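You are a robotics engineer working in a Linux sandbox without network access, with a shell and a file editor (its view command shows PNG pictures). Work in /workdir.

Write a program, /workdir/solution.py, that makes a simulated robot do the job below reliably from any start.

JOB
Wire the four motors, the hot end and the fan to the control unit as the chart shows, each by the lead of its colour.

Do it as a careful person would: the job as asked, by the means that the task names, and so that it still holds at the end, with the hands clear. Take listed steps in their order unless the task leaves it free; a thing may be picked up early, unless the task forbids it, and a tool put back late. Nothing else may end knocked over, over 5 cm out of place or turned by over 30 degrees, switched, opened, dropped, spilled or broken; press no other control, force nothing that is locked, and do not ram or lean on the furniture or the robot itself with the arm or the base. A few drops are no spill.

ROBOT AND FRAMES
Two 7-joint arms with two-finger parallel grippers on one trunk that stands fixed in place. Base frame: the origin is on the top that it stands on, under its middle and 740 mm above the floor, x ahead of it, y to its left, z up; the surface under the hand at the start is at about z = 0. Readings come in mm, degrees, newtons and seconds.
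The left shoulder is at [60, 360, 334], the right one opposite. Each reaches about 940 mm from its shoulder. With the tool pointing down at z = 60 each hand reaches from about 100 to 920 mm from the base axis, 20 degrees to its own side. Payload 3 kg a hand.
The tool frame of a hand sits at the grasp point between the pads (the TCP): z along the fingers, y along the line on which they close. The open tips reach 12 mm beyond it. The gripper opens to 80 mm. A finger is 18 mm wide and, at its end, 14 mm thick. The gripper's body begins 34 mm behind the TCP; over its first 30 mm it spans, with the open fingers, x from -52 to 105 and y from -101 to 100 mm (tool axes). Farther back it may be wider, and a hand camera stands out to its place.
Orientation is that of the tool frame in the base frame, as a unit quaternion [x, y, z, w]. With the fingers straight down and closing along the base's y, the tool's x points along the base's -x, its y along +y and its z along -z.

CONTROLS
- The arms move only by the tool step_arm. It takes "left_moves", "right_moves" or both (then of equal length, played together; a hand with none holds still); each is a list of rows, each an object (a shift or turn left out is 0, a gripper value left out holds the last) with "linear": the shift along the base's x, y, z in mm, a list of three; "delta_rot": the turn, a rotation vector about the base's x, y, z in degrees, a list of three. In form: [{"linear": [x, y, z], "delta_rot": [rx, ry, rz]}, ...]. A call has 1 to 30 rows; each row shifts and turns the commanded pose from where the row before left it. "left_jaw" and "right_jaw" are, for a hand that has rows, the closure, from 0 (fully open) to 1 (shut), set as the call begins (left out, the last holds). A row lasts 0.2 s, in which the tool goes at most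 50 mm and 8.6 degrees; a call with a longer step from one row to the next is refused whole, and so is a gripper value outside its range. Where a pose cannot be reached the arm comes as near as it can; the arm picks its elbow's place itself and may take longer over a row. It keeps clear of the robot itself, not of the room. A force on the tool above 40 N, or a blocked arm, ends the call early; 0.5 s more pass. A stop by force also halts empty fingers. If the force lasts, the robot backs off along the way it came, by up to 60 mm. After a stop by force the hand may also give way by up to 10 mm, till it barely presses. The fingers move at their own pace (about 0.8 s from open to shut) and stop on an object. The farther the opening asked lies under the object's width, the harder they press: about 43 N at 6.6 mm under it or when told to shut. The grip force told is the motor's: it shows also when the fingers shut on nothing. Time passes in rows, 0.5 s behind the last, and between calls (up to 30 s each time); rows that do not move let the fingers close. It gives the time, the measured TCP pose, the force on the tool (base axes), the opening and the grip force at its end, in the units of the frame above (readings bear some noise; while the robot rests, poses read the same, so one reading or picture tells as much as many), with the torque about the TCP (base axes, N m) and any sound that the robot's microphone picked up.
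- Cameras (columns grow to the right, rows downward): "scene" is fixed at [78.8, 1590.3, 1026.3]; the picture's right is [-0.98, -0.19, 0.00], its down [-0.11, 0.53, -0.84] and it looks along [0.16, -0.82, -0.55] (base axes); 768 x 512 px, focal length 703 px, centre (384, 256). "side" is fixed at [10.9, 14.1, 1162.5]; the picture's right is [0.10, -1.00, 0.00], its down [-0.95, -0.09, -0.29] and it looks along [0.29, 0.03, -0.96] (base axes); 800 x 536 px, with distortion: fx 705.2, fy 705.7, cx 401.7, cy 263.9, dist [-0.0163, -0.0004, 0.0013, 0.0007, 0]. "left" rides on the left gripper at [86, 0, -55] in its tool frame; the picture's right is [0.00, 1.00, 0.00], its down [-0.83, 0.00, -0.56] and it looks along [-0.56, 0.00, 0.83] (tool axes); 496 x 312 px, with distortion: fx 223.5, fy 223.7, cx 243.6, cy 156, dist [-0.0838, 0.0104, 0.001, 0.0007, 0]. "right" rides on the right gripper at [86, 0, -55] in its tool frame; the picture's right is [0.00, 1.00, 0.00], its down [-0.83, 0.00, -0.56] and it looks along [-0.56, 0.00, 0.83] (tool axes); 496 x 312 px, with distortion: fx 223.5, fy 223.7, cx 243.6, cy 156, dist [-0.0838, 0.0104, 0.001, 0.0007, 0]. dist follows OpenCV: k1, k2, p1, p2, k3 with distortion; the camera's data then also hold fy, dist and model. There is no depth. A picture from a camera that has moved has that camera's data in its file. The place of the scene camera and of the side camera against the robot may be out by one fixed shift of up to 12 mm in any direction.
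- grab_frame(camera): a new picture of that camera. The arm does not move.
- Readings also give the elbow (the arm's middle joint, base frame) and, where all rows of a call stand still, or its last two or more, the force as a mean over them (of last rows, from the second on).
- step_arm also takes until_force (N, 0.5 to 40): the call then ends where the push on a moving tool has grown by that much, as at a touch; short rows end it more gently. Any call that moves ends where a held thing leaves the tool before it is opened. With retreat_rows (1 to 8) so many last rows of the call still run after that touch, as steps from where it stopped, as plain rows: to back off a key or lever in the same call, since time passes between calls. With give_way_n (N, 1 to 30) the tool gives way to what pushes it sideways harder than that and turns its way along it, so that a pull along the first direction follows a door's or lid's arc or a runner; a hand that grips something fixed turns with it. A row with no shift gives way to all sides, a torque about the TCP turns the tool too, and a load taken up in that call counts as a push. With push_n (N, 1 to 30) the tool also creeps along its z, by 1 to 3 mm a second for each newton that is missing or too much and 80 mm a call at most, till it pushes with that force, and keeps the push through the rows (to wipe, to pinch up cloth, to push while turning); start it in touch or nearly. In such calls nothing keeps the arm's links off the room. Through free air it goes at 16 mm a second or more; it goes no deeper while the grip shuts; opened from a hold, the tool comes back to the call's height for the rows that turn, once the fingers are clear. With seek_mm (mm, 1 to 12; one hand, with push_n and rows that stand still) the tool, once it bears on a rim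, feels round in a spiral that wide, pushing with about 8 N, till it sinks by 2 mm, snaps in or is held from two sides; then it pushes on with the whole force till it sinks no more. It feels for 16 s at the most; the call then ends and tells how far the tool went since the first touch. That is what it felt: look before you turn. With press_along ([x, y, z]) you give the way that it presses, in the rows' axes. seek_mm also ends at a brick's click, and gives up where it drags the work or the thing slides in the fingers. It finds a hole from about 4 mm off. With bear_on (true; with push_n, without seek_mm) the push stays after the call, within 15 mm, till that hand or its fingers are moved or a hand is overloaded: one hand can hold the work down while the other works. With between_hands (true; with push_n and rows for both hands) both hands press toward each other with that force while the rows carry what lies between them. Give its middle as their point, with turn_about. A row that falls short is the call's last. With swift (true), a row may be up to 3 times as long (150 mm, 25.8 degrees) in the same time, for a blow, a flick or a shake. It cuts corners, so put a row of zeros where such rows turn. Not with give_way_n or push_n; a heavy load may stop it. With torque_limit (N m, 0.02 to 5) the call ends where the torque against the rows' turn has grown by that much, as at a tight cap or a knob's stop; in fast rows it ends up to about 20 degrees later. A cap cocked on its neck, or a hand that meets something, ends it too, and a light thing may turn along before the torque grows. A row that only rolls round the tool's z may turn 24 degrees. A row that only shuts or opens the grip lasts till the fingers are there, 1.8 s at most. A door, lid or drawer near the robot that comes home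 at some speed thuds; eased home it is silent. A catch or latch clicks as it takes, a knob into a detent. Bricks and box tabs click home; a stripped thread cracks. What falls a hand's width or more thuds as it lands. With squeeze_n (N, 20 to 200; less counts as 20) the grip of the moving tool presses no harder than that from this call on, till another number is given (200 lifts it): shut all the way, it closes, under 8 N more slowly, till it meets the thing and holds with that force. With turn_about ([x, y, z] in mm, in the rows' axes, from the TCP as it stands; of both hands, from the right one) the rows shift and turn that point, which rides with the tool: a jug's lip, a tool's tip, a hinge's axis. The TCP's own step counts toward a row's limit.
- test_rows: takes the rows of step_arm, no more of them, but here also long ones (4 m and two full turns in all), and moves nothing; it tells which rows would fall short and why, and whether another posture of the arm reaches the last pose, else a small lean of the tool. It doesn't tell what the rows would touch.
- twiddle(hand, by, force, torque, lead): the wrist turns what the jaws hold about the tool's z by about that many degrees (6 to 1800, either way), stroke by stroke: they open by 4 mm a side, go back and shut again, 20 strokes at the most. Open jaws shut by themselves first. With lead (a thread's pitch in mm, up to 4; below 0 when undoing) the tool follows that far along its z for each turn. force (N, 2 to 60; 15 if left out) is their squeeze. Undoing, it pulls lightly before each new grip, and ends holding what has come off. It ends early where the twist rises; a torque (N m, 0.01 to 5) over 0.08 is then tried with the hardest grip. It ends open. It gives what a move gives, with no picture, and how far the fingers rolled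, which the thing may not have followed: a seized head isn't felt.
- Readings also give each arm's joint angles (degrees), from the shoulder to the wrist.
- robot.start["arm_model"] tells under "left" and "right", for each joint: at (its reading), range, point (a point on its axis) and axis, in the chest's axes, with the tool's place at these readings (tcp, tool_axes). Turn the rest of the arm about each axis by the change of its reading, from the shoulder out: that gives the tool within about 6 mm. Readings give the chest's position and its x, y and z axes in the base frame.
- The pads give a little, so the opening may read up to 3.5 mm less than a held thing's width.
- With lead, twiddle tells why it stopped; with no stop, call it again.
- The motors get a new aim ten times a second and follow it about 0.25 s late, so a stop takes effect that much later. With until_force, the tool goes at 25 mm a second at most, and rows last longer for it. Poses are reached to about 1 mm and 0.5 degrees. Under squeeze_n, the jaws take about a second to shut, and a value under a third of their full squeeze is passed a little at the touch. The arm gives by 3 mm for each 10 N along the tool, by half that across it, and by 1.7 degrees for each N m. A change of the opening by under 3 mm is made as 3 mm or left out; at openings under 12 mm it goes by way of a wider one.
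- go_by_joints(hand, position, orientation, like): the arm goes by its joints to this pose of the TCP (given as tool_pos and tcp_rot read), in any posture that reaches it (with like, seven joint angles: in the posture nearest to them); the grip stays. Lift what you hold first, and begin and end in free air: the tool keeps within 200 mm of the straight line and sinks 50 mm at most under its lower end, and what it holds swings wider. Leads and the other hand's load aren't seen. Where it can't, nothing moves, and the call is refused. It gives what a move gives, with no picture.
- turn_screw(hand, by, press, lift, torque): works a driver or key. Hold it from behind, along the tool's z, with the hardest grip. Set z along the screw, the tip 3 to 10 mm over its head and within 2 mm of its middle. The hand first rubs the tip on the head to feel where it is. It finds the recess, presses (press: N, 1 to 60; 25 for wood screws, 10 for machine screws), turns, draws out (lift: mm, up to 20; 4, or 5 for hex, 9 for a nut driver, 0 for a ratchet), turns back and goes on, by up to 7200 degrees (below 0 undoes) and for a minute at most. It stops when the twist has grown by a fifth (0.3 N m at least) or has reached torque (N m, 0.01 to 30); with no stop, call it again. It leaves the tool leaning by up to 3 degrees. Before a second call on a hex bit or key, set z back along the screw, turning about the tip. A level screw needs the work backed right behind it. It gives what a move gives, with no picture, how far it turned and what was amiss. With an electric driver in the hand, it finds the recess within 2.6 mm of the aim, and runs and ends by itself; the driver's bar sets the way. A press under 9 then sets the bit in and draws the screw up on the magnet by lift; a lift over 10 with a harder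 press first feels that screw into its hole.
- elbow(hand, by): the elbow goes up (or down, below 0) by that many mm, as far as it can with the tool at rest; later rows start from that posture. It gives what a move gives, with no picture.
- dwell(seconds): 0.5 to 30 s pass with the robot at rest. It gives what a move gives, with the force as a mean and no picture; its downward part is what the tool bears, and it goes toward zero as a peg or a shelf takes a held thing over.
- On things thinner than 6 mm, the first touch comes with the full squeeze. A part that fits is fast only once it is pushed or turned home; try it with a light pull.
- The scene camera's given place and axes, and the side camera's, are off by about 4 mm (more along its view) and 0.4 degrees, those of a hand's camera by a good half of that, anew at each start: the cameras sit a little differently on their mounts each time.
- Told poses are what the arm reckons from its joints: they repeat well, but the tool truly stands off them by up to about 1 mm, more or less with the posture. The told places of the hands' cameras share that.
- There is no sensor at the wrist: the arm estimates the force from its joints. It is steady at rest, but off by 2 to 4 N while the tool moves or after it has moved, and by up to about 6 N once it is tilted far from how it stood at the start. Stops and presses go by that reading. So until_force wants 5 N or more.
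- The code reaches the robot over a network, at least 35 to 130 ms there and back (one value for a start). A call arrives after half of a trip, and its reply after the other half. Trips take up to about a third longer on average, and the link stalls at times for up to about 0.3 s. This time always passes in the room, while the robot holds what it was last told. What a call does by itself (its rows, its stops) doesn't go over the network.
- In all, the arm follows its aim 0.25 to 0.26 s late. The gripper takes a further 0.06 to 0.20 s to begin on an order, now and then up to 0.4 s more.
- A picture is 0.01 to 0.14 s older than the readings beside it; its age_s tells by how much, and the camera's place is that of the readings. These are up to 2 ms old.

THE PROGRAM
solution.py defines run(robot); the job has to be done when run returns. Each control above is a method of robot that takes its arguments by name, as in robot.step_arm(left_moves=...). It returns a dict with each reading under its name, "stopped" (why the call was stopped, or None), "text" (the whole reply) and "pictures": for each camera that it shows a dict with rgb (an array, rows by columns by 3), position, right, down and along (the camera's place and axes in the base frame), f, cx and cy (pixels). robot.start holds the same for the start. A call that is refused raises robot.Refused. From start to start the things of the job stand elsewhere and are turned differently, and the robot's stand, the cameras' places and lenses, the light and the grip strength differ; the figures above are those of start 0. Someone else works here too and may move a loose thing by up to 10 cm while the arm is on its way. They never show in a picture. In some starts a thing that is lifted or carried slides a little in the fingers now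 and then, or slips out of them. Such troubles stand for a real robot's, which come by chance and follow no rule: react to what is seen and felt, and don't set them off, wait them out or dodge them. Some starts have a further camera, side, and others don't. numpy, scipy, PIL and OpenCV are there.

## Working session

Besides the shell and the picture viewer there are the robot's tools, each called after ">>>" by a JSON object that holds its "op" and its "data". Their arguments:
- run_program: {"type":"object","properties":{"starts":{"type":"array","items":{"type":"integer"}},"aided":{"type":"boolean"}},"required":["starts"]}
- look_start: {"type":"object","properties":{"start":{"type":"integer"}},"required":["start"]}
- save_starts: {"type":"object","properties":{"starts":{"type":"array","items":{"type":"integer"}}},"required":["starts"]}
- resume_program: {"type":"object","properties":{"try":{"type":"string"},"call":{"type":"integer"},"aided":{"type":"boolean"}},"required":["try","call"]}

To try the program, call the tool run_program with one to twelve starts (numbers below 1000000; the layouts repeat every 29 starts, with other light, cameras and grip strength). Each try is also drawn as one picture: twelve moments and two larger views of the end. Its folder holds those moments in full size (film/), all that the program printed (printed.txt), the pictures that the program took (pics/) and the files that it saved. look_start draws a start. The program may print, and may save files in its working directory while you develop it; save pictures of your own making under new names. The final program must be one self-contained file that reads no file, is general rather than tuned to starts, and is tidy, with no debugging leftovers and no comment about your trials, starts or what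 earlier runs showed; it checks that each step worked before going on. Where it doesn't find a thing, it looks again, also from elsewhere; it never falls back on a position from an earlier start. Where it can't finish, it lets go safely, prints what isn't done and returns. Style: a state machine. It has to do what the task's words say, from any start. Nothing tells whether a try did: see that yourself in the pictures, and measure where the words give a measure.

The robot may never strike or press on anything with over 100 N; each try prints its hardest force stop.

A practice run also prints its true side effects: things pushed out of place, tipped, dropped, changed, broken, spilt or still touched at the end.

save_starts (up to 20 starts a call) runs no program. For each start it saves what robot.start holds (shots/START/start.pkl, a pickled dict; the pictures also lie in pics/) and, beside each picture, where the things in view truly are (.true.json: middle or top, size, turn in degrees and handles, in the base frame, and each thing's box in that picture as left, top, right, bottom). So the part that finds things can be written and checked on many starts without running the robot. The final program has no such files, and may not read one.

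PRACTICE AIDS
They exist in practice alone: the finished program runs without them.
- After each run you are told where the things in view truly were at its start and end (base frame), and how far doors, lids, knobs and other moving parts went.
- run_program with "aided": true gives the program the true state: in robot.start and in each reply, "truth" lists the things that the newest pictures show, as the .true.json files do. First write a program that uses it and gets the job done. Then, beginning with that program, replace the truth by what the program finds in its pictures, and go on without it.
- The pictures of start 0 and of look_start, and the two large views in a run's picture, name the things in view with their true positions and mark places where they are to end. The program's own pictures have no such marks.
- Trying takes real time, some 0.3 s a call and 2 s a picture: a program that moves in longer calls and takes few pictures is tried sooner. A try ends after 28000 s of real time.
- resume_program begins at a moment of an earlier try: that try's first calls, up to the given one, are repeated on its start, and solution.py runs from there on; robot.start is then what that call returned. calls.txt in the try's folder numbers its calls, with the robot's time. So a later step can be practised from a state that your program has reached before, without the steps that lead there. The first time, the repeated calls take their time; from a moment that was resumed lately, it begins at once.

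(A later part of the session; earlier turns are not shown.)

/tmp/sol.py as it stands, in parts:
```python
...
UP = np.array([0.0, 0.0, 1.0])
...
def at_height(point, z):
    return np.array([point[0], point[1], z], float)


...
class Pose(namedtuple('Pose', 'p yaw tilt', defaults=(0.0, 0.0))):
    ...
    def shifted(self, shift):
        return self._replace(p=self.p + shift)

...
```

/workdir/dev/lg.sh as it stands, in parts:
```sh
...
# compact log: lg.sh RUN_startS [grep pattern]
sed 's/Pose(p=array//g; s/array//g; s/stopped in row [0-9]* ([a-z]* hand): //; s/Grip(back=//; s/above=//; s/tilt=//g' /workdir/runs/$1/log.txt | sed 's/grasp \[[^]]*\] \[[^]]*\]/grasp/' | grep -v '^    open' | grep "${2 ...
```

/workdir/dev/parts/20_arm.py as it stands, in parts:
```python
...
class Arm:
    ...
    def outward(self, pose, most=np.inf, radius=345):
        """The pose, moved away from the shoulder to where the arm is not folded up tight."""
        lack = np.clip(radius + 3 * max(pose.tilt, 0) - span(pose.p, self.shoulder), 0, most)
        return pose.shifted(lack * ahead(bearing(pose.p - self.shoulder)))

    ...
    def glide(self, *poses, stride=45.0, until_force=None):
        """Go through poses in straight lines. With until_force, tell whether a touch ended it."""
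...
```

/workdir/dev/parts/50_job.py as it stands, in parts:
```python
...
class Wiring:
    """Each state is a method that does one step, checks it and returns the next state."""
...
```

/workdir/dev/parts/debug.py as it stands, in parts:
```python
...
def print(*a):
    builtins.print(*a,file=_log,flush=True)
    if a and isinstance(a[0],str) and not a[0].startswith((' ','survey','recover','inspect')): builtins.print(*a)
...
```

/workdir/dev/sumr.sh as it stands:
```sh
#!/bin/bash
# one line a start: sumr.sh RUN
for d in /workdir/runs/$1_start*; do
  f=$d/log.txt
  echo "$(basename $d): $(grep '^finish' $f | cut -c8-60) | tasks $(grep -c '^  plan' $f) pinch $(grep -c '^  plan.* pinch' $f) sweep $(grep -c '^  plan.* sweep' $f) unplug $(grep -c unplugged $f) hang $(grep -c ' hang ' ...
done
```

>>> {"op": "run_program", "data": {"starts": [871,872,873,874,876,878,881,882,883,884,885,886], "aided": true}}

```text
start 871: the program ran to its end; ended at 432 s after 302 calls; force stops 0; side effects: none; picture: runs/079_start871/film.png
truly, at the start (base frame, mm): red lead middle [173.0, 25.0, 3.0]; red plug middle [231.0, -149.0, 6.0], turned -161.0 degrees; red plug middle [115.0, 198.0, 6.0], turned 19.0 degrees; green lead middle [427.0, 88.0, 3.0]; green plug middle [447.0, -94.0, 6.0], turned -174.0 degrees; green plug middle [408.0, 270.0, 6.0], turned 6.0 degrees; blue lead middle [418.0, -30.0, 3.0]; blue plug middle [438.0, -212.0, 6.0], turned -174.0 degrees; blue plug middle [398.0, 152.0, 6.0], turned 6.0 degrees; yellow lead middle [339.0, -309.0, 3.0]; yellow plug middle [401.0, -481.0, 6.0], turned -160.0 degrees; yellow plug middle [276.0, -137.0, 6.0], turned 20.0 degrees; orange lead middle [391.0, -433.0, 4.0]; orange plug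 middle [407.0, -614.0, 6.0], turned -179.0 degrees; orange plug middle [401.0, -248.0, 6.0], turned 1.0 degrees; purple lead middle [315.0, -380.0, 4.0]
truly, at the end (base frame, mm): red lead middle [359.0, -48.0, 19.0]; red plug middle [454.0, -10.0, 36.0], turned -90.0 degrees; red plug middle [454.0, -80.0, 37.0], turned -90.0 degrees; green lead middle [386.0, 20.0, 21.0]; green plug middle [454.0, -112.0, 36.0], turned -90.0 degrees; green plug middle [454.0, 150.0, 36.0], turned -89.0 degrees; blue lead middle [374.0, -40.0, 18.0]; blue plug middle [453.0, 70.0, 36.0], turned -89.0 degrees; blue plug middle [454.0, -145.0, 36.0], turned -88.0 degrees; yellow lead middle [339.0, -309.0, 3.0]; yellow plug middle [401.0, -481.0, 6.0], turned -160.0 degrees; yellow plug middle [276.0, -137.0, 6.0], turned 20.0 degrees; orange lead middle [264.0, 56.0, 4.0]; orange plug middle [251.0, 237.0, 7.0], turned 0.0 degrees; orange plug middle [253.0, -128.0, 6.0], turned -177.0 degrees; purple lead middle [315.0, -380.0, 4.0]
Setback: the right arm did not arrive: out of reach
Setback: the right arm did not arrive: out of reach
Setback: the right arm did not arrive: out of reach
Setback: the right arm did not arrive: out of reach
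Setback: the right arm did not arrive: out of reach
Setback: the right arm did not arrive: out of reach
Setback: the right arm did not arrive: out of reach
Setback: the right arm did not arrive: out of reach
Setback: the right arm did not arrive: out of reach
Setback: the right arm did not arrive: out of reach
Setback: the right arm did not arrive: out of reach
Setback: the right arm did not arrive: out of reach
Setback: the right arm did not arrive: out of reach
Setback: the right arm did not arrive: out of reach
Setback: the right arm did not arrive: out of reach
Setback: the right arm did not arrive: out of reach
Setback: the right arm did not arrive: out of reach
Setback: the right arm did not arrive: out of reach
Setback: the right arm did not arrive: out of reach
Setback: the right arm did not arrive: out of reach
Setback: the right arm did not arrive: out of reach
Setback: the right arm did not arrive: out of reach
Setback: the right arm did not arrive: out of reach
Setback: the right arm did not arrive: out of reach
Setback: the right arm did not arrive: out of reach
Setback: the right arm did not arrive: out of reach
Setback: the right arm did not arrive: out of reach
Setback: the right arm did not arrive: out of reach
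Setback: the right arm did not arrive: out of reach
Setback: the right arm did not arrive: out of reach
Setback: the right arm did not arrive: out of reach
Setback: the right arm did not arrive: out of reach
Setback: the right arm did not arrive: out of reach
Setback: the right arm did not arrive: out of reach
Setback: the right arm did not arrive: out of reach
Setback: the right arm did not arrive: out of reach
Setback: the right arm did not arrive: out of reach
Setback: the right arm did not arrive: out of reach
Setback: the right arm did not arrive: out of reach
Setback: the right arm did not arrive: out of reach
finish t 424.4 real 533 d 52 seated 6
Not done: yellow lead at the motor E, yellow lead at the control unit, orange lead at the hot end, orange lead at the control unit, purple lead at the fan, purple lead at the control unit

start 872: the program ran to its end; ended at 640 s after 359 calls; force stops 0; side effects: none; picture: runs/079_start872/film.png
truly, at the start (base frame, mm): red lead middle [163.0, 108.0, 3.0]; red plug middle [159.0, -75.0, 6.0], turned 179.0 degrees; red plug middle [166.0, 291.0, 6.0], turned -1.0 degrees; green lead middle [429.0, 78.0, 3.0]; green plug middle [430.0, -105.0, 6.0], turned 180.0 degrees; green plug middle [429.0, 261.0, 6.0], turned -1.0 degrees; blue lead middle [442.0, 219.0, 3.0]; blue plug middle [446.0, 36.0, 6.0], turned -178.0 degrees; blue plug middle [435.0, 402.0, 6.0], turned 2.0 degrees; yellow lead middle [382.0, -390.0, 3.0]; yellow plug middle [349.0, -570.0, 6.0], turned 170.0 degrees; yellow plug middle [415.0, -210.0, 6.0], turned -10.0 degrees; orange lead middle [250.0, -235.0, 4.0]; orange plug middle [228.0, -416.0, 6.0], turned 175.0 degrees; orange plug middle [272.0, -54.0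, 6.0], turned -6.0 degrees; purple lead middle [246.0, -163.0, 3.0]
truly, at the end (base frame, mm): red lead middle [359.0, 52.0, 18.0]; red plug middle [454.0, 90.0, 36.0], turned -91.0 degrees; red plug middle [454.0, 20.0, 36.0], turned -91.0 degrees; green lead middle [387.0, 122.0, 22.0]; green plug middle [454.0, 250.0, 36.0], turned -90.0 degrees; green plug middle [454.0, -12.0, 36.0], turned -90.0 degrees; blue lead middle [374.0, 63.0, 16.0]; blue plug middle [454.0, -44.0, 36.0], turned -90.0 degrees; blue plug middle [454.0, 170.0, 36.0], turned -90.0 degrees; yellow lead middle [373.0, -186.0, 18.0]; yellow plug middle [454.0, -290.0, 36.0], turned -90.0 degrees; yellow plug middle [454.0, -76.0, 36.0], turned -89.0 degrees; orange lead middle [386.0, -238.0, 22.0]; orange plug middle [454.0, -108.0, 37.0], turned -90.0 degrees; orange plug middle [454.0, -370.0, 36.0], turned -91.0 degrees; purple lead middle [360.0, -190.0, 19.0]
finish t 635.7 real 825 d 86 seated 12
All six leads are wired.

start 873: the program ran to its end; ended at 280 s after 161 calls; force stops 2, the hardest at 56 N; side effects: none; picture: runs/079_start873/film.png
truly, at the start (base frame, mm): red lead middle [292.0, 228.0, 5.0]; red plug middle [334.0, 51.0, 6.0], turned -165.0 degrees; red plug middle [240.0, 401.0, 6.0], turned 22.0 degrees; green lead middle [284.0, 177.0, 3.0]; green plug middle [276.0, -4.0, 6.0], turned -180.0 degrees; green plug middle [292.0, 359.0, 6.0], turned 5.0 degrees; blue lead middle [367.0, 225.0, 3.0]; blue plug middle [373.0, 42.0, 6.0], turned -178.0 degrees; blue plug middle [362.0, 408.0, 6.0], turned 2.0 degrees; yellow lead middle [195.0, -157.0, 3.0]; yellow plug middle [231.0, -337.0, 6.0], turned -169.0 degrees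; yellow plug middle [159.0, 22.0, 6.0], turned 11.0 degrees; orange lead middle [317.0, -328.0, 3.0]; orange plug middle [315.0, -511.0, 6.0], turned 180.0 degrees; orange plug middle [318.0, -145.0, 6.0], turned 0.0 degrees; purple lead middle [419.0, -182.0, 3.0]
truly, at the end (base frame, mm): red lead middle [321.0, 210.0, 12.0]; red plug middle [426.0, 123.0, 12.0], turned 39.0 degrees; red plug middle [199.0, 137.0, 11.0], turned -28.0 degrees; green lead middle [366.0, 132.0, 26.0]; green plug middle [454.0, 250.0, 36.0], turned 90.0 degrees; green plug middle [382.0, -39.0, 8.0], turned 13.0 degrees; blue lead middle [374.0, 64.0, 16.0]; blue plug middle [454.0, -44.0, 36.0], turned -90.0 degrees; blue plug middle [454.0, 170.0, 36.0], turned -90.0 degrees; yellow lead middle [195.0, -157.0, 3.0]; yellow plug middle [231.0, -337.0, 6.0], turned -169.0 degrees; yellow plug middle [159.0, 22.0, 6.0], turned 11.0 degrees; orange lead middle [316.0, -329.0, 3.0]; orange plug middle [315.0, -511.0, 6.0], turned 179.0 degrees; orange plug middle [309.0, -147.0, 6.0], turned 4.0 degrees; purple lead middle [333.0, -177.0, 3.0]
Setback: the left arm did not arrive: out of reach
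Setback: the left arm did not arrive: out of reach
Setback: the right arm did not arrive: stopped in row 2 (left hand): the force on the tool passed its limit at 56 N (the readings are from after the stop) (hand on the other arm); the commanded pose is now the measured one
finish t 278.1 real 387 d 40 seated 3
Setback: the left arm did not arrive: out of reach
Setback: the right arm did not arrive: out of reach
Not done: red lead at the motor X, red lead at the control unit, green lead at the control unit, yellow lead at the motor E, yellow lead at the control unit, orange lead at the hot end, orange lead at the control unit, purple lead at the fan, purple lead at the control unit

start 874: the program ran to its end; ended at 656 s after 395 calls; force stops 0; side effects: none; picture: runs/079_start874/film.png
truly, at the start (base frame, mm): red lead middle [213.0, 264.0, 3.0]; red plug middle [158.0, 89.0, 6.0], turned 162.0 degrees; red plug middle [268.0, 439.0, 6.0], turned -18.0 degrees; green lead middle [401.0, 311.0, 3.0]; green plug middle [395.0, 129.0, 6.0], turned -178.0 degrees; green plug middle [404.0, 494.0, 6.0], turned 4.0 degrees; blue lead middle [361.0, 258.0, 3.0]; blue plug middle [381.0, 78.0, 6.0], turned -168.0 degrees; blue plug middle [380.0, 438.0, 6.0], turned -14.0 degrees; yellow lead middle [253.0, -116.0, 4.0]; yellow plug middle [234.0, -298.0, 6.0], turned 175.0 degrees; yellow plug middle [272.0, 65.0, 6.0], turned -5.0 degrees; orange lead middle [232.0, -183.0, 3.0]; orange plug middle [283.0, -359.0, 6.0], turned -164.0 degrees; orange plug middle [180.0, -7.0, 6.0], turned 16.0 degrees; purple lead middle [438.0, -271.0, 3.0]
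truly, at the end (base frame, mm): red lead middle [359.0, 152.0, 17.0]; red plug middle [454.0, 120.0, 36.0], turned -91.0 degrees; red plug middle [454.0, 190.0, 36.0], turned -91.0 degrees; green lead middle [388.0, 221.0, 18.0]; green plug middle [454.0, 88.0, 36.0], turned -91.0 degrees; green plug middle [454.0, 350.0, 36.0], turned -89.0 degrees; blue lead middle [374.0, 164.0, 17.0]; blue plug middle [454.0, 56.0, 36.0], turned -90.0 degrees; blue plug middle [454.0, 270.0, 36.0], turned -90.0 degrees; yellow lead middle [372.0, -87.0, 20.0]; yellow plug middle [453.0, 23.0, 36.0], turned -86.0 degrees; yellow plug middle [454.0, -190.0, 36.0], turned -90.0 degrees; orange lead middle [386.0, -138.0, 24.0]; orange plug middle [454.0, -8.0, 36.0], turned -90.0 degrees; orange plug middle [454.0, -270.0, 36.0], turned -90.0 degrees; purple lead middle [360.0, -87.0, 15.0]
finish t 651.8 real 844 d 96 seated 12
All six leads are wired.

start 876: the program ran to its end; ended at 841 s after 471 calls; force stops 0; side effects: none; picture: runs/079_start876/film.png
truly, at the start (base frame, mm): red lead middle [204.0, 240.0, 3.0]; red plug middle [239.0, 61.0, 6.0], turned -169.0 degrees; red plug middle [168.0, 420.0, 6.0], turned 11.0 degrees; green lead middle [412.0, 332.0, 3.0]; green plug middle [387.0, 151.0, 6.0], turned 167.0 degrees; green plug middle [436.0, 514.0, 6.0], turned -3.0 degrees; blue lead middle [426.0, 162.0, 3.0]; blue plug middle [418.0, -21.0, 6.0], turned 177.0 degrees; blue plug middle [435.0, 345.0, 6.0], turned -3.0 degrees; yellow lead middle [298.0, -256.0, 3.0]; yellow plug middle [314.0, -438.0, 6.0], turned -175.0 degrees; yellow plug middle [278.0, -76.0, 6.0], turned 4.0 degrees; orange lead middle [293.0, -213.0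, 4.0]; orange plug middle [264.0, -393.0, 6.0], turned 173.0 degrees; orange plug middle [315.0, -33.0, 6.0], turned -5.0 degrees; purple lead middle [327.0, -108.0, 6.0]
truly, at the end (base frame, mm): red lead middle [359.0, 152.0, 19.0]; red plug middle [454.0, 190.0, 36.0], turned -90.0 degrees; red plug middle [454.0, 120.0, 37.0], turned -89.0 degrees; green lead middle [386.0, 219.0, 22.0]; green plug middle [454.0, 88.0, 37.0], turned -90.0 degrees; green plug middle [454.0, 350.0, 36.0], turned -90.0 degrees; blue lead middle [374.0, 162.0, 18.0]; blue plug middle [454.0, 270.0, 36.0], turned -90.0 degrees; blue plug middle [453.0, 56.0, 37.0], turned -90.0 degrees; yellow lead middle [374.0, -85.0, 18.0]; yellow plug middle [454.0, 24.0, 37.0], turned -90.0 degrees; yellow plug middle [454.0, -190.0, 35.0], turned -90.0 degrees; orange lead middle [389.0, -141.0, 25.0]; orange plug middle [453.0, -8.0, 36.0], turned 91.0 degrees; orange plug middle [454.0, -270.0, 36.0], turned 88.0 degrees; purple lead middle [360.0, -88.0, 19.0]
Setback: the orange plug did not go into the device
finish t 837.1 real 1121 d 109 seated 12
All six leads are wired.

start 878: the program ran to its end; ended at 670 s after 414 calls; force stops 0; side effects: none; picture: runs/079_start878/film.png
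truly, at the start (base frame, mm): red lead middle [274.0, 400.0, 3.0]; red plug middle [227.0, 223.0, 6.0], turned 165.0 degrees; red plug middle [321.0, 577.0, 6.0], turned -15.0 degrees; green lead middle [223.0, 296.0, 6.0]; green plug middle [247.0, 115.0, 6.0], turned -173.0 degrees; green plug middle [203.0, 478.0, 6.0], turned 7.0 degrees; blue lead middle [339.0, 333.0, 3.0]; blue plug middle [344.0, 150.0, 6.0], turned -179.0 degrees; blue plug middle [335.0, 516.0, 6.0], turned 1.0 degrees; yellow lead middle [145.0, -44.0, 3.0]; yellow plug middle [193.0, -221.0, 6.0], turned -165.0 degrees; yellow plug middle [97.0, 132.0, 6.0], turned 15.0 degrees; orange lead middle [256.0, -107.0, 3.0]; orange plug middle [316.0, -280.0, 6.0], turned -161.0 degrees; orange plug middle [196.0, 66.0, 6.0], turned 19.0 degrees; purple lead middle [404.0, -110.0, 3.0]
truly, at the end (base frame, mm): red lead middle [359.0, 199.0, 17.0]; red plug middle [453.0, 171.0, 36.0], turned -93.0 degrees; red plug middle [454.0, 240.0, 36.0], turned -91.0 degrees; green lead middle [385.0, 271.0, 26.0]; green plug middle [454.0, 400.0, 36.0], turned -90.0 degrees; green plug middle [454.0, 138.0, 36.0], turned -90.0 degrees; blue lead middle [373.0, 216.0, 18.0]; blue plug middle [454.0, 320.0, 36.0], turned -90.0 degrees; blue plug middle [453.0, 107.0, 36.0], turned -93.0 degrees; yellow lead middle [374.0, -37.0, 21.0]; yellow plug middle [454.0, 74.0, 36.0], turned -90.0 degrees; yellow plug middle [454.0, -140.0, 37.0], turned -90.0 degrees; orange lead middle [386.0, -89.0, 22.0]; orange plug middle [454.0, 41.0, 36.0], turned -88.0 degrees; orange plug middle [454.0, -220.0, 36.0], turned -90.0 degrees; purple lead middle [361.0, -35.0, 15.0]
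finish t 664.6 real 902 d 106 seated 12
All six leads are wired.

start 881: the program ran to its end; ended at 761 s after 449 calls; force stops 3, the hardest at 56 N; side effects: none; picture: runs/079_start881/film.png
truly, at the start (base frame, mm): red lead middle [179.0, 149.0, 3.0]; red plug middle [115.0, -22.0, 6.0], turned 160.0 degrees; red plug middle [243.0, 320.0, 6.0], turned -20.0 degrees; green lead middle [300.0, 183.0, 3.0]; green plug middle [284.0, 1.0, 6.0], turned 175.0 degrees; green plug middle [317.0, 366.0, 6.0], turned -5.0 degrees; blue lead middle [406.0, 181.0, 3.0]; blue plug middle [427.0, -1.0, 6.0], turned -173.0 degrees; blue plug middle [385.0, 363.0, 6.0], turned 7.0 degrees; yellow lead middle [364.0, -152.0, 4.0]; yellow plug middle [381.0, -333.0, 6.0], turned -178.0 degrees; yellow plug middle [351.0, 30.0, 6.0], turned 0.0 degrees; orange lead middle [406.0, -311.0, 3.0]; orange plug middle [397.0, -494.0, 6.0], turned 177.0 degrees; orange plug middle [415.0, -128.0, 6.0], turned -3.0 degrees; purple lead middle [360.0, -159.0, 3.0]
truly, at the end (base frame, mm): red lead middle [360.0, 97.0, 15.0]; red plug middle [454.0, 70.0, 36.0], turned -90.0 degrees; red plug middle [454.0, 140.0, 36.0], turned -90.0 degrees; green lead middle [388.0, 172.0, 17.0]; green plug middle [454.0, 300.0, 36.0], turned -90.0 degrees; green plug middle [454.0, 39.0, 36.0], turned -92.0 degrees; blue lead middle [373.0, 113.0, 20.0]; blue plug middle [454.0, 6.0, 36.0], turned -90.0 degrees; blue plug middle [454.0, 220.0, 36.0], turned -90.0 degrees; yellow lead middle [364.0, -123.0, 17.0]; yellow plug middle [380.0, 39.0, 34.0], turned -18.0 degrees; yellow plug middle [454.0, -240.0, 36.0], turned -90.0 degrees; orange lead middle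 [253.0, 49.0, 3.0]; orange plug middle [250.0, 232.0, 7.0], turned 1.0 degrees; orange plug middle [257.0, -133.0, 6.0], turned -179.0 degrees; purple lead middle [360.0, -131.0, 17.0]
Setback: the right arm did not arrive: out of reach
Setback: the right arm did not arrive: out of reach
Setback: the left arm did not arrive: out of reach
finish t 757.6 real 1010 d 107 seated 9
Setback: the left arm did not arrive: stopped in row 2 (left hand): the force on the tool passed its limit at 56 N (the readings are from after the stop) (hand on the other arm); the commanded pose is now the measured one
Setback: the right arm did not arrive: out of reach
Not done: yellow lead at the control unit, orange lead at the hot end, orange lead at the control unit

start 882: the program ran to its end; ended at 747 s after 431 calls; force stops 0; side effects: none; picture: runs/079_start882/film.png
truly, at the start (base frame, mm): red lead middle [163.0, 233.0, 3.0]; red plug middle [151.0, 51.0, 6.0], turned 176.0 degrees; red plug middle [176.0, 416.0, 6.0], turned -4.0 degrees; green lead middle [394.0, 256.0, 6.0]; green plug middle [399.0, 73.0, 6.0], turned -180.0 degrees; green plug middle [398.0, 439.0, 6.0], turned 0.0 degrees; blue lead middle [425.0, 368.0, 3.0]; blue plug middle [376.0, 192.0, 6.0], turned 164.0 degrees; blue plug middle [474.0, 545.0, 6.0], turned -16.0 degrees; yellow lead middle [153.0, -62.0, 3.0]; yellow plug middle [130.0, -244.0, 6.0], turned 175.0 degrees; yellow plug middle [168.0, 121.0, 8.0], turned -8.0 degrees; orange lead middle [204.0, -66.0, 3.0]; orange plug middle [170.0, -246.0, 6.0], turned 170.0 degrees; orange plug middle [237.0, 114.0, 6.0], turned -10.0 degrees; purple lead middle [391.0, -189.0, 3.0]
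truly, at the end (base frame, mm): red lead middle [358.0, 200.0, 19.0]; red plug middle [454.0, 170.0, 36.0], turned -90.0 degrees; red plug middle [454.0, 240.0, 36.0], turned -91.0 degrees; green lead middle [385.0, 271.0, 22.0]; green plug middle [454.0, 139.0, 36.0], turned -92.0 degrees; green plug middle [454.0, 400.0, 37.0], turned -89.0 degrees; blue lead middle [374.0, 212.0, 18.0]; blue plug middle [453.0, 107.0, 36.0], turned -93.0 degrees; blue plug middle [454.0, 320.0, 36.0], turned -89.0 degrees; yellow lead middle [381.0, -27.0, 37.0]; yellow plug middle [454.0, 74.0, 37.0], turned 90.0 degrees; yellow plug middle [454.0, -140.0, 37.0], turned -89.0 degrees; orange lead middle [385.0, -88.0, 23.0]; orange plug middle [454.0, 41.0, 36.0], turned -88.0 degrees; orange plug middle [454.0, -220.0, 36.0], turned -91.0 degrees; purple lead middle [361.0, -34.0, 14.0]
finish t 742.7 real 1004 d 106 seated 12
All six leads are wired.

start 883: the program ran to its end; ended at 608 s after 362 calls; force stops 0; side effects: none; picture: runs/079_start883/film.png
truly, at the start (base frame, mm): red lead middle [190.0, 123.0, 3.0]; red plug middle [203.0, -60.0, 6.0], turned -176.0 degrees; red plug middle [176.0, 305.0, 6.0], turned 4.0 degrees; green lead middle [258.0, 181.0, 3.0]; green plug middle [255.0, -1.0, 6.0], turned -173.0 degrees; green plug middle [288.0, 361.0, 6.0], turned -13.0 degrees; blue lead middle [435.0, 241.0, 3.0]; blue plug middle [453.0, 59.0, 6.0], turned -175.0 degrees; blue plug middle [418.0, 423.0, 6.0], turned 5.0 degrees; yellow lead middle [212.0, -222.0, 3.0]; yellow plug middle [170.0, -400.0, 6.0], turned 167.0 degrees; yellow plug middle [253.0, -43.0, 6.0], turned -13.0 degrees; orange lead middle [258.0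, -292.0, 3.0]; orange plug middle [218.0, -470.0, 6.0], turned 167.0 degrees; orange plug middle [299.0, -113.0, 6.0], turned -13.0 degrees; purple lead middle [407.0, -324.0, 3.0]
truly, at the end (base frame, mm): red lead middle [359.0, 51.0, 18.0]; red plug middle [454.0, 90.0, 36.0], turned -91.0 degrees; red plug middle [454.0, 20.0, 37.0], turned -91.0 degrees; green lead middle [386.0, 121.0, 26.0]; green plug middle [454.0, 250.0, 36.0], turned -90.0 degrees; green plug middle [454.0, -12.0, 36.0], turned -90.0 degrees; blue lead middle [374.0, 64.0, 17.0]; blue plug middle [454.0, -44.0, 37.0], turned -90.0 degrees; blue plug middle [454.0, 170.0, 36.0], turned -90.0 degrees; yellow lead middle [373.0, -186.0, 21.0]; yellow plug middle [454.0, -76.0, 37.0], turned -90.0 degrees; yellow plug middle [454.0, -290.0, 36.0], turned -90.0 degrees; orange lead middle [386.0, -237.0, 23.0]; orange plug middle [454.0, -108.0, 37.0], turned -90.0 degrees; orange plug middle [454.0, -370.0, 36.0], turned -91.0 degrees; purple lead middle [361.0, -190.0, 15.0]
finish t 604.0 real 787 d 87 seated 12
All six leads are wired.

start 884: the program ran to its end; ended at 814 s after 439 calls; force stops 0; side effects: none; picture: runs/079_start884/film.png
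truly, at the start (base frame, mm): red lead middle [234.0, 211.0, 3.0]; red plug middle [197.0, 31.0, 6.0], turned 168.0 degrees; red plug middle [271.0, 390.0, 6.0], turned -12.0 degrees; green lead middle [327.0, 334.0, 3.0]; green plug middle [318.0, 151.0, 6.0], turned 177.0 degrees; green plug middle [336.0, 517.0, 6.0], turned -3.0 degrees; blue lead middle [392.0, 165.0, 3.0]; blue plug middle [398.0, -18.0, 6.0], turned -178.0 degrees; blue plug middle [386.0, 348.0, 6.0], turned 2.0 degrees; yellow lead middle [299.0, -122.0, 3.0]; yellow plug middle [289.0, -305.0, 6.0], turned 177.0 degrees; yellow plug middle [310.0, 61.0, 6.0], turned -3.0 degrees; orange lead middle [405.0, -84.0, 3.0]; orange plug middle [400.0, -267.0, 6.0], turned 179.0 degrees; orange plug middle [410.0, 99.0, 6.0], turned -1.0 degrees; purple lead middle [388.0, -244.0, 3.0]
truly, at the end (base frame, mm): red lead middle [359.0, 151.0, 17.0]; red plug middle [454.0, 120.0, 36.0], turned -90.0 degrees; red plug middle [454.0, 191.0, 36.0], turned -92.0 degrees; green lead middle [384.0, 221.0, 28.0]; green plug middle [454.0, 88.0, 36.0], turned -90.0 degrees; green plug middle [454.0, 350.0, 37.0], turned -89.0 degrees; blue lead middle [374.0, 163.0, 25.0]; blue plug middle [453.0, 270.0, 37.0], turned -90.0 degrees; blue plug middle [454.0, 56.0, 37.0], turned -90.0 degrees; yellow lead middle [372.0, -86.0, 27.0]; yellow plug middle [453.0, 23.0, 37.0], turned -89.0 degrees; yellow plug middle [454.0, -190.0, 36.0], turned -90.0 degrees; orange lead middle [386.0, -139.0, 22.0]; orange plug middle [454.0, -9.0, 36.0], turned -88.0 degrees; orange plug middle [454.0, -270.0, 35.0], turned -90.0 degrees; purple lead middle [368.0, -47.0, 23.0]
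finish t 809.4 real 1096 d 107 seated 12
All six leads are wired.

start 885: the program ran to its end; ended at 627 s after 376 calls; force stops 0; side effects: none; picture: runs/079_start885/film.png
truly, at the start (base frame, mm): red lead middle [215.0, 53.0, 3.0]; red plug middle [185.0, -127.0, 6.0], turned 170.0 degrees; red plug middle [246.0, 233.0, 6.0], turned -10.0 degrees; green lead middle [266.0, 200.0, 3.0]; green plug middle [234.0, 20.0, 6.0], turned 170.0 degrees; green plug middle [299.0, 380.0, 6.0], turned -10.0 degrees; blue lead middle [432.0, 254.0, 3.0]; blue plug middle [457.0, 73.0, 6.0], turned -172.0 degrees; blue plug middle [408.0, 436.0, 6.0], turned 8.0 degrees; yellow lead middle [170.0, -245.0, 3.0]; yellow plug middle [197.0, -426.0, 6.0], turned -171.0 degrees; yellow plug middle [143.0, -64.0, 6.0], turned 9.0 degrees; orange lead middle [384.0, -205.0, 6.0]; orange plug middle [393.0, -388.0, 6.0], turned -178.0 degrees; orange plug middle [378.0, -23.0, 6.0], turned 2.0 degrees; purple lead middle [326.0, -262.0, 3.0]
truly, at the end (base frame, mm): red lead middle [359.0, 51.0, 20.0]; red plug middle [454.0, 90.0, 37.0], turned -91.0 degrees; red plug middle [454.0, 20.0, 36.0], turned -90.0 degrees; green lead middle [387.0, 121.0, 22.0]; green plug middle [454.0, 250.0, 36.0], turned -90.0 degrees; green plug middle [454.0, -12.0, 36.0], turned -89.0 degrees; blue lead middle [373.0, 64.0, 17.0]; blue plug middle [453.0, -43.0, 36.0], turned -93.0 degrees; blue plug middle [454.0, 170.0, 36.0], turned -89.0 degrees; yellow lead middle [373.0, -184.0, 25.0]; yellow plug middle [454.0, -290.0, 36.0], turned 90.0 degrees; yellow plug middle [454.0, -76.0, 37.0], turned 90.0 degrees; orange lead middle [387.0, -241.0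, 20.0]; orange plug middle [453.0, -109.0, 37.0], turned -86.0 degrees; orange plug middle [454.0, -370.0, 36.0], turned -91.0 degrees; purple lead middle [361.0, -190.0, 17.0]
finish t 622.8 real 841 d 91 seated 12
All six leads are wired.

start 886: the program ran to its end; ended at 763 s after 490 calls; force stops 0; side effects: none; picture: runs/079_start886/film.png
truly, at the start (base frame, mm): red lead middle [359.0, 370.0, 3.0]; red plug middle [387.0, 189.0, 8.0], turned -171.0 degrees; red plug middle [326.0, 550.0, 6.0], turned 10.0 degrees; green lead middle [194.0, 186.0, 3.0]; green plug middle [179.0, 4.0, 6.0], turned 175.0 degrees; green plug middle [208.0, 369.0, 6.0], turned -5.0 degrees; blue lead middle [403.0, 210.0, 3.0]; blue plug middle [415.0, 27.0, 6.0], turned -177.0 degrees; blue plug middle [391.0, 393.0, 6.0], turned 4.0 degrees; yellow lead middle [155.0, -56.0, 3.0]; yellow plug middle [179.0, -238.0, 6.0], turned -173.0 degrees; yellow plug middle [131.0, 125.0, 6.0], turned 7.0 degrees; orange lead middle [417.0, -293.0, 3.0]; orange plug middle [377.0, -472.0, 6.0], turned 167.0 degrees; orange plug middle [457.0, -115.0, 6.0], turned -13.0 degrees; purple lead middle [228.0, -113.0, 3.0]
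truly, at the end (base frame, mm): red lead middle [359.0, 150.0, 16.0]; red plug middle [454.0, 121.0, 36.0], turned -92.0 degrees; red plug middle [454.0, 190.0, 36.0], turned -90.0 degrees; green lead middle [387.0, 220.0, 26.0]; green plug middle [454.0, 350.0, 36.0], turned -89.0 degrees; green plug middle [454.0, 88.0, 36.0], turned -90.0 degrees; blue lead middle [374.0, 163.0, 17.0]; blue plug middle [454.0, 270.0, 35.0], turned -90.0 degrees; blue plug middle [454.0, 55.0, 36.0], turned -88.0 degrees; yellow lead middle [372.0, -86.0, 23.0]; yellow plug middle [454.0, 24.0, 36.0], turned -89.0 degrees; yellow plug middle [454.0, -190.0, 37.0], turned -90.0 degrees; orange lead middle [387.0, -139.0, 19.0]; orange plug middle [454.0, -270.0, 37.0], turned -90.0 degrees; orange plug middle [454.0, -9.0, 36.0], turned -88.0 degrees; purple lead middle [361.0, -91.0, 16.0]
finish t 757.7 real 918 d 122 seated 12
All six leads are wired.
```

```bash
cd /workdir; dev/sumr.sh 079; for s in 871 873 881; do echo == $s; n=$(grep -n -m1 '^Setback' runs/079_start$s/log.txt | cut -d: -f1); sed -n "$((n-14)),$((n+12))p" runs/079_start$s/log.txt | sed 's/Pose(p=array//g; s/array//g' | cut -c1-210; done
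```

```text
079_start871: t 424.4 real 533 d 52 seated 6 | tasks 5 pinch 0 sweep 1 unplug 0 hang 4 turn 0 seek 2 press 0 fb 41 setbacks 40 | Not done: yellow lead at the motor E, yellow lead 
079_start872: t 635.7 real 825 d 86 seated 12 | tasks 8 pinch 0 sweep 2 unplug 0 hang 6 turn 0 seek 3 press 0 fb 0 setbacks 0 | All six leads are wired.
079_start873: t 278.1 real 387 d 40 seated 3 | tasks 3 pinch 1 sweep 1 unplug 0 hang 3 turn 1 seek 0 press 0 fb 3 setbacks 5 | Not done: red lead at the motor X, red lead at the
079_start874: t 651.8 real 844 d 96 seated 12 | tasks 6 pinch 2 sweep 0 unplug 0 hang 8 turn 0 seek 2 press 1 fb 0 setbacks 0 | All six leads are wired.
079_start876: t 837.1 real 1121 d 109 seated 12 | tasks 7 pinch 0 sweep 1 unplug 0 hang 7 turn 0 seek 7 press 5 fb 0 setbacks 1 | All six leads are wired.
079_start878: t 664.6 real 902 d 106 seated 12 | tasks 6 pinch 2 sweep 0 unplug 0 hang 8 turn 7 seek 2 press 0 fb 0 setbacks 0 | All six leads are wired.
079_start881: t 757.6 real 1010 d 107 seated 9 | tasks 8 pinch 4 sweep 1 unplug 0 hang 8 turn 13 seek 1 press 0 fb 3 setbacks 5 | Not done: yellow lead at the control unit, orange 
079_start882: t 742.7 real 1004 d 106 seated 12 | tasks 8 pinch 2 sweep 2 unplug 0 hang 8 turn 3 seek 0 press 1 fb 0 setbacks 0 | All six leads are wired.
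079_start883: t 604.0 real 787 d 87 seated 12 | tasks 6 pinch 1 sweep 0 unplug 0 hang 7 turn 0 seek 6 press 0 fb 1 setbacks 0 | All six leads are wired.
079_start884: t 809.4 real 1096 d 107 seated 12 | tasks 7 pinch 2 sweep 1 unplug 0 hang 8 turn 3 seek 3 press 1 fb 0 setbacks 0 | All six leads are wired.
079_start885: t 622.8 real 841 d 91 seated 12 | tasks 7 pinch 1 sweep 1 unplug 0 hang 7 turn 1 seek 4 press 0 fb 0 setbacks 0 | All six leads are wired.
079_start886: t 757.7 real 918 d 122 seated 12 | tasks 7 pinch 1 sweep 1 unplug 0 hang 7 turn 1 seek 3 press 4 fb 0 setbacks 0 | All six leads are wired.
== 871
  carried [ 44.  19.   1. 133.  -1.  28.  46.] [ 24.   0. -10. 162.   0.  17.  13.]
  held left [ 2.4 -0.2 -9.9] [-0.4 -0.6 -0.9] [-0.   3.9] 0.68 15.1
    push [-1.  -0.6  0.1] [449.6  -9.9  45.8] -0.1 -0.3 F [-17.2, 1.8, 4.7] w 15.1  snap
  held right [  3.6  -0.  -10.3] [-0.3  0.1 -0.6] [ 0.1 -2.1] 0.75 15.1
    push [-1.   0.  -0.9] [450.2 -79.4  46.3] 0.2 1.8 F [-17.6, -1.0, 1.6] w 15.1  snap
survey t 326.9 real 456 d 48 seated 6
  options [(445, 'orange', 'r', 'pick_'), (506, 'orange', 'r', 'pick'), (587, 'yellow', 'r', 'pick_'), (619, 'yellow', 'r', 'pick'), (819, 'purple', 'r', 'pick')]
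  plan right orange pick_ 445 (([ 405., -614.]), -90) Grip(back=9, above=10.3, tilt=9, opening=26, slant=0) 700 -90
  plug [ 407.4 -614.6    5.2] [-89.   0.   0.] 0.7
    grasp [ 407.1 -606.    15.2] -89.4 9.7 F [0.9, 0.8, 0.8] w 15.1  
  lane [250.1 -50.  480. ] [250.1 230.   18. ]
recover t 360.8 real 497 d 52 seated 6
survey t 363.9 real 500 d 52 seated 6
  travel fallback right ([250.6, 229.7, 160.9]), yaw=90.3242192731201, tilt=0.08126941615051372) ([ 428.9, -449.4,  330. ]), yaw=-0.03211412527706453, tilt=-34)
Setback: the right arm did not arrive: out of reach
recover t 363.9 real 500 d 52 seated 6
survey t 365.4 real 501 d 52 seated 6
  travel fallback right ([251. , 229.8, 160.4]), yaw=90.32416260992068, tilt=0.0004585037872089294) ([ 428.9, -449.4,  330. ]), yaw=-0.03211412527706453, tilt=-34)
Setback: the right arm did not arrive: out of reach
recover t 365.4 real 501 d 52 seated 6
survey t 367.0 real 502 d 52 seated 6
  travel fallback right ([250.9, 229.8, 160.4]), yaw=90.32416260992068, tilt=0.0004585037872089294) ([ 428.9, -449.4,  330. ]), yaw=-0.03211412527706453, tilt=-34)
Setback: the right arm did not arrive: out of reach
recover t 367.0 real 502 d 52 seated 6
survey t 368.5 real 503 d 52 seated 6
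  travel fallback right ([251. , 229.8, 160.4]), yaw=90.32416260992068, tilt=0.0004585037872089294) ([ 428.9, -449.4,  330. ]), yaw=-0.03211412527706453, tilt=-34)
Setback: the right arm did not arrive: out of reach
== 873
    hang [ 17. -25.   1.  88.   1. 118. 109.] [ 370.3 -250.4  699.1] -90.2 -0.1 F [0.2, -0.3, -0.5] w 15.1  
  sight [ 4.2 -9.1 -6.7] [  6. -14.  -5.] 0.5
  sight [ 1.1 -9.5  5.1] [-36.  -8. -16.] 0.34
  sight [ 2.3 -6.2 -7.9] [65. -1. -2.] 0.52
    turned -65 [ 429.4 -230.2  708. ] 24.4 -0.0 F [0.0, -0.7, -0.1] w 15.1  
  sight [-0.6  3.2  2.3] [  1.  10. -14.] 0.64
  near [0.4 1.5 0.2] [-69.  18.   6.] 0.66
   why 1 ('ik', ([ 420., -242.,  393.]), 10, -72, 701, ([ 37.,  51.,  11.,  50.,  58., 112.,  71.]))
    caught [ 377.1 -246.6  380.1] 30.5 -71.7 F [-0.1, 1.9, -2.1] w 14.8  
  held left [  3.2   0.9 -11.1] [-0.8  0.9 -1.6] [-0.3 -0.1] 0.65 14.8
  held right [  2.8   0.2 -11.7] [-0.4  0.2 -1. ] [-1.  -4.6] 0.61 15.1
  carried [ 16.   2.   1. 159.  -1.  19.  17.] [ 21.  16.  21. 138. -13.  27.  53.]
  held left [  3.1   0.3 -10.9] [-0.1 -0.6  0.2] [-0.1  0.2] 0.64 14.8
    push [-0.8 -0.1  0. ] [449.  249.4  47.9] -0.2 -1.0 F [-21.1, 2.6, 7.7] w 14.8  snap
Setback: the left arm did not arrive: out of reach
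  travel fallback left ([407.5, 134.7, 200.7]), yaw=-0.11367342699880822, tilt=-0.45813967325060956) ([463.9, 399.4, 380. ]), yaw=0.05037855586608493, tilt=0)
Setback: the left arm did not arrive: out of reach
recover t 273.9 real 382 d 40 seated 3
Setback: the right arm did not arrive: stopped in row 2 (left hand): the force on the tool passed its limit at 56 N (the readings are from after the stop) (hand on the other arm); the commanded pose is now the 
finish t 278.1 real 387 d 40 seated 3
  travel fallback left ([411.1, 129.3, 233.7]), yaw=-2.6984327941220627, tilt=2.827848595802214) ([463.9, 399.4, 380. ]), yaw=0.05037855586608493, tilt=0)
Setback: the left arm did not arrive: out of reach
  travel fallback right ([396. , -25.7, 156.4]), yaw=-2.7375093896738676, tilt=-4.284523841430568) ([ 464.7, -520.6,  380. ]), yaw=0.05037855586608493, tilt=0)
Setback: the right arm did not arrive: out of reach
Not done: red lead at the motor X, red lead at the control unit, green lead at the control unit, yellow lead at the motor E, yellow lead at the control unit, orange lead at the hot end, orange lead at the contr
== 881
  near [ 0.3 -2.   0.4] [-5.  5. -3.] 0.61
    caught [364.7 254.1 376.3] -102.2 -85.4 F [1.6, -0.6, 0.5] w 10.1  
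    turned 15 [437.5 230.2 706.2] -15.1 0.1 F [0.2, 0.0, 1.5] w 15.1  
  sight [ 1.  -0.4 -0.3] [63. -1. -6.] 0.71
    turned -63 [386.3 229.6 706. ] -78.0 0.2 F [1.6, 0.0, 1.9] w 15.1  
  sight [-3.1 -7.  -0.7] [ 25.   6. -11.] 0.69
  near [-0.   0.2 -0.3] [ -3.   9. -11.] 0.65
    caught [372.2 281.6 375.5] -56.5 -80.9 F [5.1, 0.7, 0.0] w 15.1  
  held right [  3.3  -0.4 -11. ] [-0.7 -0.4 -1.5] [ 0.1 -9.2] 0.67 15.1
  held left [  3.1   0.3 -10.6] [-0.2 -0.1 -0.1] [-1.3 -0.4] 0.71 15.2
  carried [ 17.   2.   1. 159.  -0.  18.  18.] [ 10.  17.  31. 139. -19.  27.  57.]
  held right [  3.1  -0.1 -11.8] [-0.3  0.2 -0.8] [-1.  -9.2] 0.76 15.1
    push [-2.6  0.2 -0.3] [ 447.5 -239.7   47.8] 0.1 8.6 F [-22.4, 0.2, 3.2] w 15.1  snap
  travel fallback right ([ 403.6, -122.6,  204.5]), yaw=0.30646054356376595, tilt=9.060064587918827) ([ 465.3, -470. ,  380. ]), yaw=0.08369393316554748, tilt=0)
Setback: the right arm did not arrive: out of reach
  travel fallback right ([ 403.7, -122.7,  204.3]), yaw=0.30696697561288033, tilt=8.945830728724678) ([ 465.3, -470. ,  380. ]), yaw=0.08369393316554748, tilt=0)
Setback: the right arm did not arrive: out of reach
recover t 755.0 real 1005 d 107 seated 9
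Setback: the left arm did not arrive: out of reach
finish t 757.6 real 1010 d 107 seated 9
Setback: the left arm did not arrive: stopped in row 2 (left hand): the force on the tool passed its limit at 56 N (the readings are from after the stop) (hand on the other arm); the commanded pose is now the m
  travel fallback right ([ 405.3, -116.2,  236.9]), yaw=3.341752067857996, tilt=13.527043620233732) ([ 465.3, -470. ,  380. ]), yaw=0.08369393316554748, tilt=0)
Setback: the right arm did not arrive: out of reach
Not done: yellow lead at the control unit, orange lead at the hot end, orange lead at the control unit
```

```bash
cd /workdir; for s in 873 881; do echo == $s; tail -32 runs/079_start$s/calls.txt | tr '\n' ';'; echo; done; grep -n -B3 -A3 fallback runs/079_start883/log.txt | sed 's/Pose(p=array//g; s/array//g' | cut -c1-200; grep -h carried runs/07[289]_start*/log.txt | sed 's/\. / /g' | awk '{print}' | tr -d '[].' | awk '{print $11,$12,$13,$14, "  own", $4}' | sort -n | awk 'NR<=6 || NR>=150' | tail -50
```

```text
== 873
130 228.6 s step_arm;131 228.7 s grab_frame;132 234.6 s go_by_joints;133 239.2 s dwell;134 241.4 s step_arm;135 241.5 s grab_frame;136 243.3 s step_arm;137 243.4 s grab_frame;138 245.4 s step_arm;139 245.6 s grab_frame;140 247.9 s step_arm;141 249.6 s step_arm;142 249.7 s grab_frame;143 252.8 s step_arm;144 253.0 s grab_frame;145 257.0 s step_arm;146 258.3 s go_by_joints;147 259.8 s step_arm;148 261.7 s step_arm;149 261.8 s grab_frame;150 263.1 s step_arm;151 267.3 s step_arm;152 268.8 s step_arm;153 270.7 s step_arm;154 272.9 s step_arm;155 273.9 s step_arm;156 274.7 s step_arm;157 275.7 s step_arm;158 277.0 s step_arm;159 278.1 s step_arm;160 278.9 s step_arm;161 279.7 s step_arm;
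== 881
418 716.6 s grab_frame;419 719.6 s go_by_joints;420 724.1 s dwell;421 725.3 s step_arm;422 725.4 s grab_frame;423 726.6 s step_arm;424 726.6 s grab_frame;425 728.9 s step_arm;426 728.9 s grab_frame;427 731.3 s step_arm;428 732.5 s step_arm;429 732.5 s grab_frame;430 737.0 s step_arm;431 737.0 s grab_frame;432 740.9 s step_arm;433 742.1 s go_by_joints;434 743.3 s step_arm;435 744.4 s step_arm;436 744.5 s grab_frame;437 745.5 s step_arm;438 749.3 s step_arm;439 751.5 s step_arm;440 752.7 s step_arm;441 754.0 s step_arm;442 755.0 s step_arm;443 756.0 s step_arm;444 756.9 s step_arm;445 757.6 s step_arm;446 758.4 s step_arm;447 759.6 s step_arm;448 760.6 s step_arm;449 761.4 s step_arm;
29-    caught [ 372.1 -161.   377.1] 80.1 -87.6 F [1.7, 2.5, 0.3] w 15.2  
30-  held left [  3.6  -0.5 -10.1] [-0.4 -0.5 -0.6] [-1.3 -3.5] 0.68 15.2
31-  held right [  4.9  -0.6 -12.2] [ 0.1 -0.6 -0. ] [ -2.7 -14.8] 0.5 15.0
32:  travel fallback right ([ 421.5, -209.3,  192.4]), yaw=0.11470611204378756, tilt=0.11470634099612377) ([ 422.7, -209.5,  192.6]), yaw=0.03856604325702377, tilt=0.0)
33-  carried [103.  17. -73. 155.  39.  26.  -5.] [ 32.  12.   8. 144.  -4.  24.  44.]
34-  held right [  5.1   0.  -12.1] [0.1 0.6 0.1] [ -0.1 -14. ] 0.58 15.0
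35-    push [-1.   0.5 -0.9] [ 445.7 -209.7   46.6] 0.1 13.7 F [-19.0, 0.6, 1.9] w 15.0  snap
-33 161 2 18   own 3
-30 156 8 20   own -0
-27 154 9 20   own 1
-21 150 9 22   own 3
-21 151 8 21   own 4
-18 156 3 20   own -0
14 114 -11 37   own -3
14 117 -12 36   own 0
14 120 -11 34   own -2
17 96 -16 45   own -4
21 138 -13 27   own 1
23 154 -7 20   own -0
26 142 -16 25   own -0
28 133 -19 30   own -2
30 142 -18 26   own 0
30 142 -19 25   own 2
31 139 -19 27   own 1
35 129 -27 33   own 0
```

View /workdir/runs/079_start873/film.png

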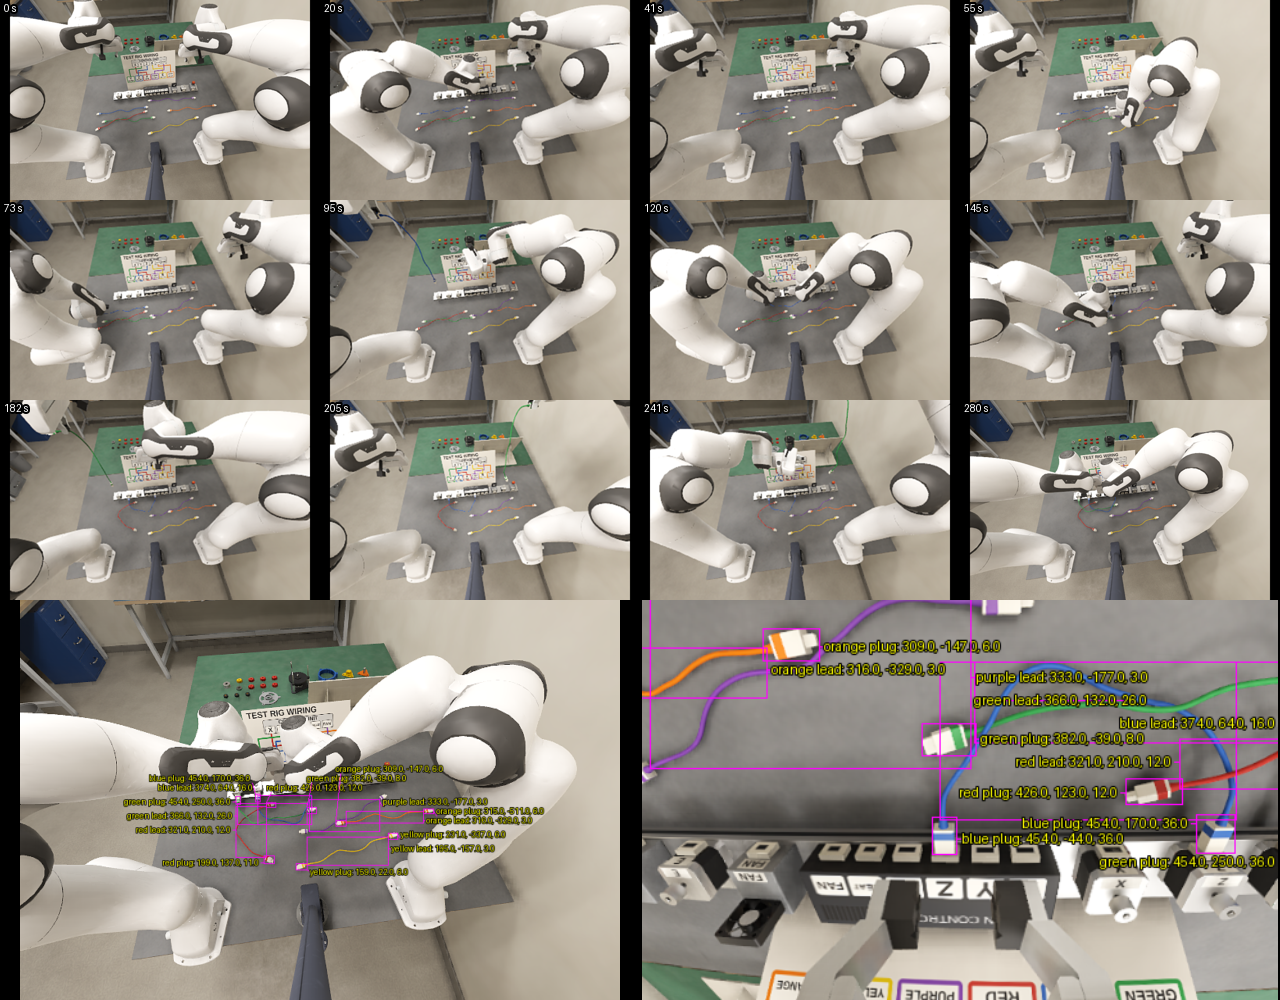

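```bash
cd /workdir; cat dev/mkexp.py dev/parts/exp_common.py; cat > /tmp/exp1.py <<'E'

def run(robot):
    job = Wiring(robot)
    s = robot.start
    print('START', s['text'][:900])
    arm = min(job.arms.values(), key=lambda a: a.pose.p[2])
    pose = arm.pose
    try:
        arm.glide(pose.shifted(25 * UP), arm.outward(pose._replace(p=at_height(pose.p, 160))))
    except Setback as e:
        print('SB', e)
    print('AFTER', arm.reading['text'][:1200])
E
dev/build.sh /tmp/exp1.py
```

```text
# mkexp.py RUN START bodyfile -> dev/exp_resume.py ; body runs with job, L, R, robot, snap
import sys,textwrap; sys.path.insert(0,'dev')
from data import *
run,s=sys.argv[1],int(sys.argv[2]); D=list(data(run,'survey',s))[:2]
st=pickle.load(open(f'shots/{s%29}/start.pkl','rb'))
cal={d['hand']:([float(x) for x in d['rig']],d['mount'].tolist()) for d in D}
open('dev/exp_resume.py','w').write(f'''
def run(robot):
    robot.start.setdefault('arm_model',{st['arm_model']!r})
    job=Wiring(robot); ALL={{(c,e) for c in COLOURS for e in ENDS}}; L,R=job.arms.values()
    for n,(r,m) in {cal!r}.items(): job.arms[n].rig=job.rig=Rig(*r); job.arms[n].mount=np.array(m)

    def snap(arm,tag,colour=None):
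        r=robot.grab_frame(camera=arm.name); dump(arm,r,tag); show(arm,tag)
        t=r.get('truth'); t=t['things'] if isinstance(t,dict) else t
        print('      ',[(x['centre'],x.get('yaw'),x.get('foot_top_z')) for x in t or [] if x['name']==f'{{colour}} plug'])
'''+textwrap.indent(open(sys.argv[3]).read(),'    '))

import pickle, time
_n=[0]
def snap(arm, tag, cam=None, extra=None):
    cam=cam or arm.name
    r=arm.robot.grab_frame(camera=cam)
    d={'pic':r['pictures'][cam],'truth':r.get('truth'),'hand':arm.name,'tag':tag,'extra':extra,
       'state':{k:v for k,v in arm.reading.items() if k not in('pictures','truth','arm_model')}}
    pickle.dump(d,open(f'd{_n[0]:03d}_{tag}.pkl','wb')); _n[0]+=1
    return d
def things(d):
    t=d['truth']; return t['things'] if isinstance(t,dict) else t
def show(arm,tag):
    l=arm.reading; p=arm.pose
    print(tag,l['time_s'],arm.name,p.p,round(p.yaw,1),round(p.tilt,1),'F',arm.read('ft_force'),'w',arm.read('width'),arm.joints,(l['stopped'] or '')[:60],l.get('heard',''))
1753 solution.py
```

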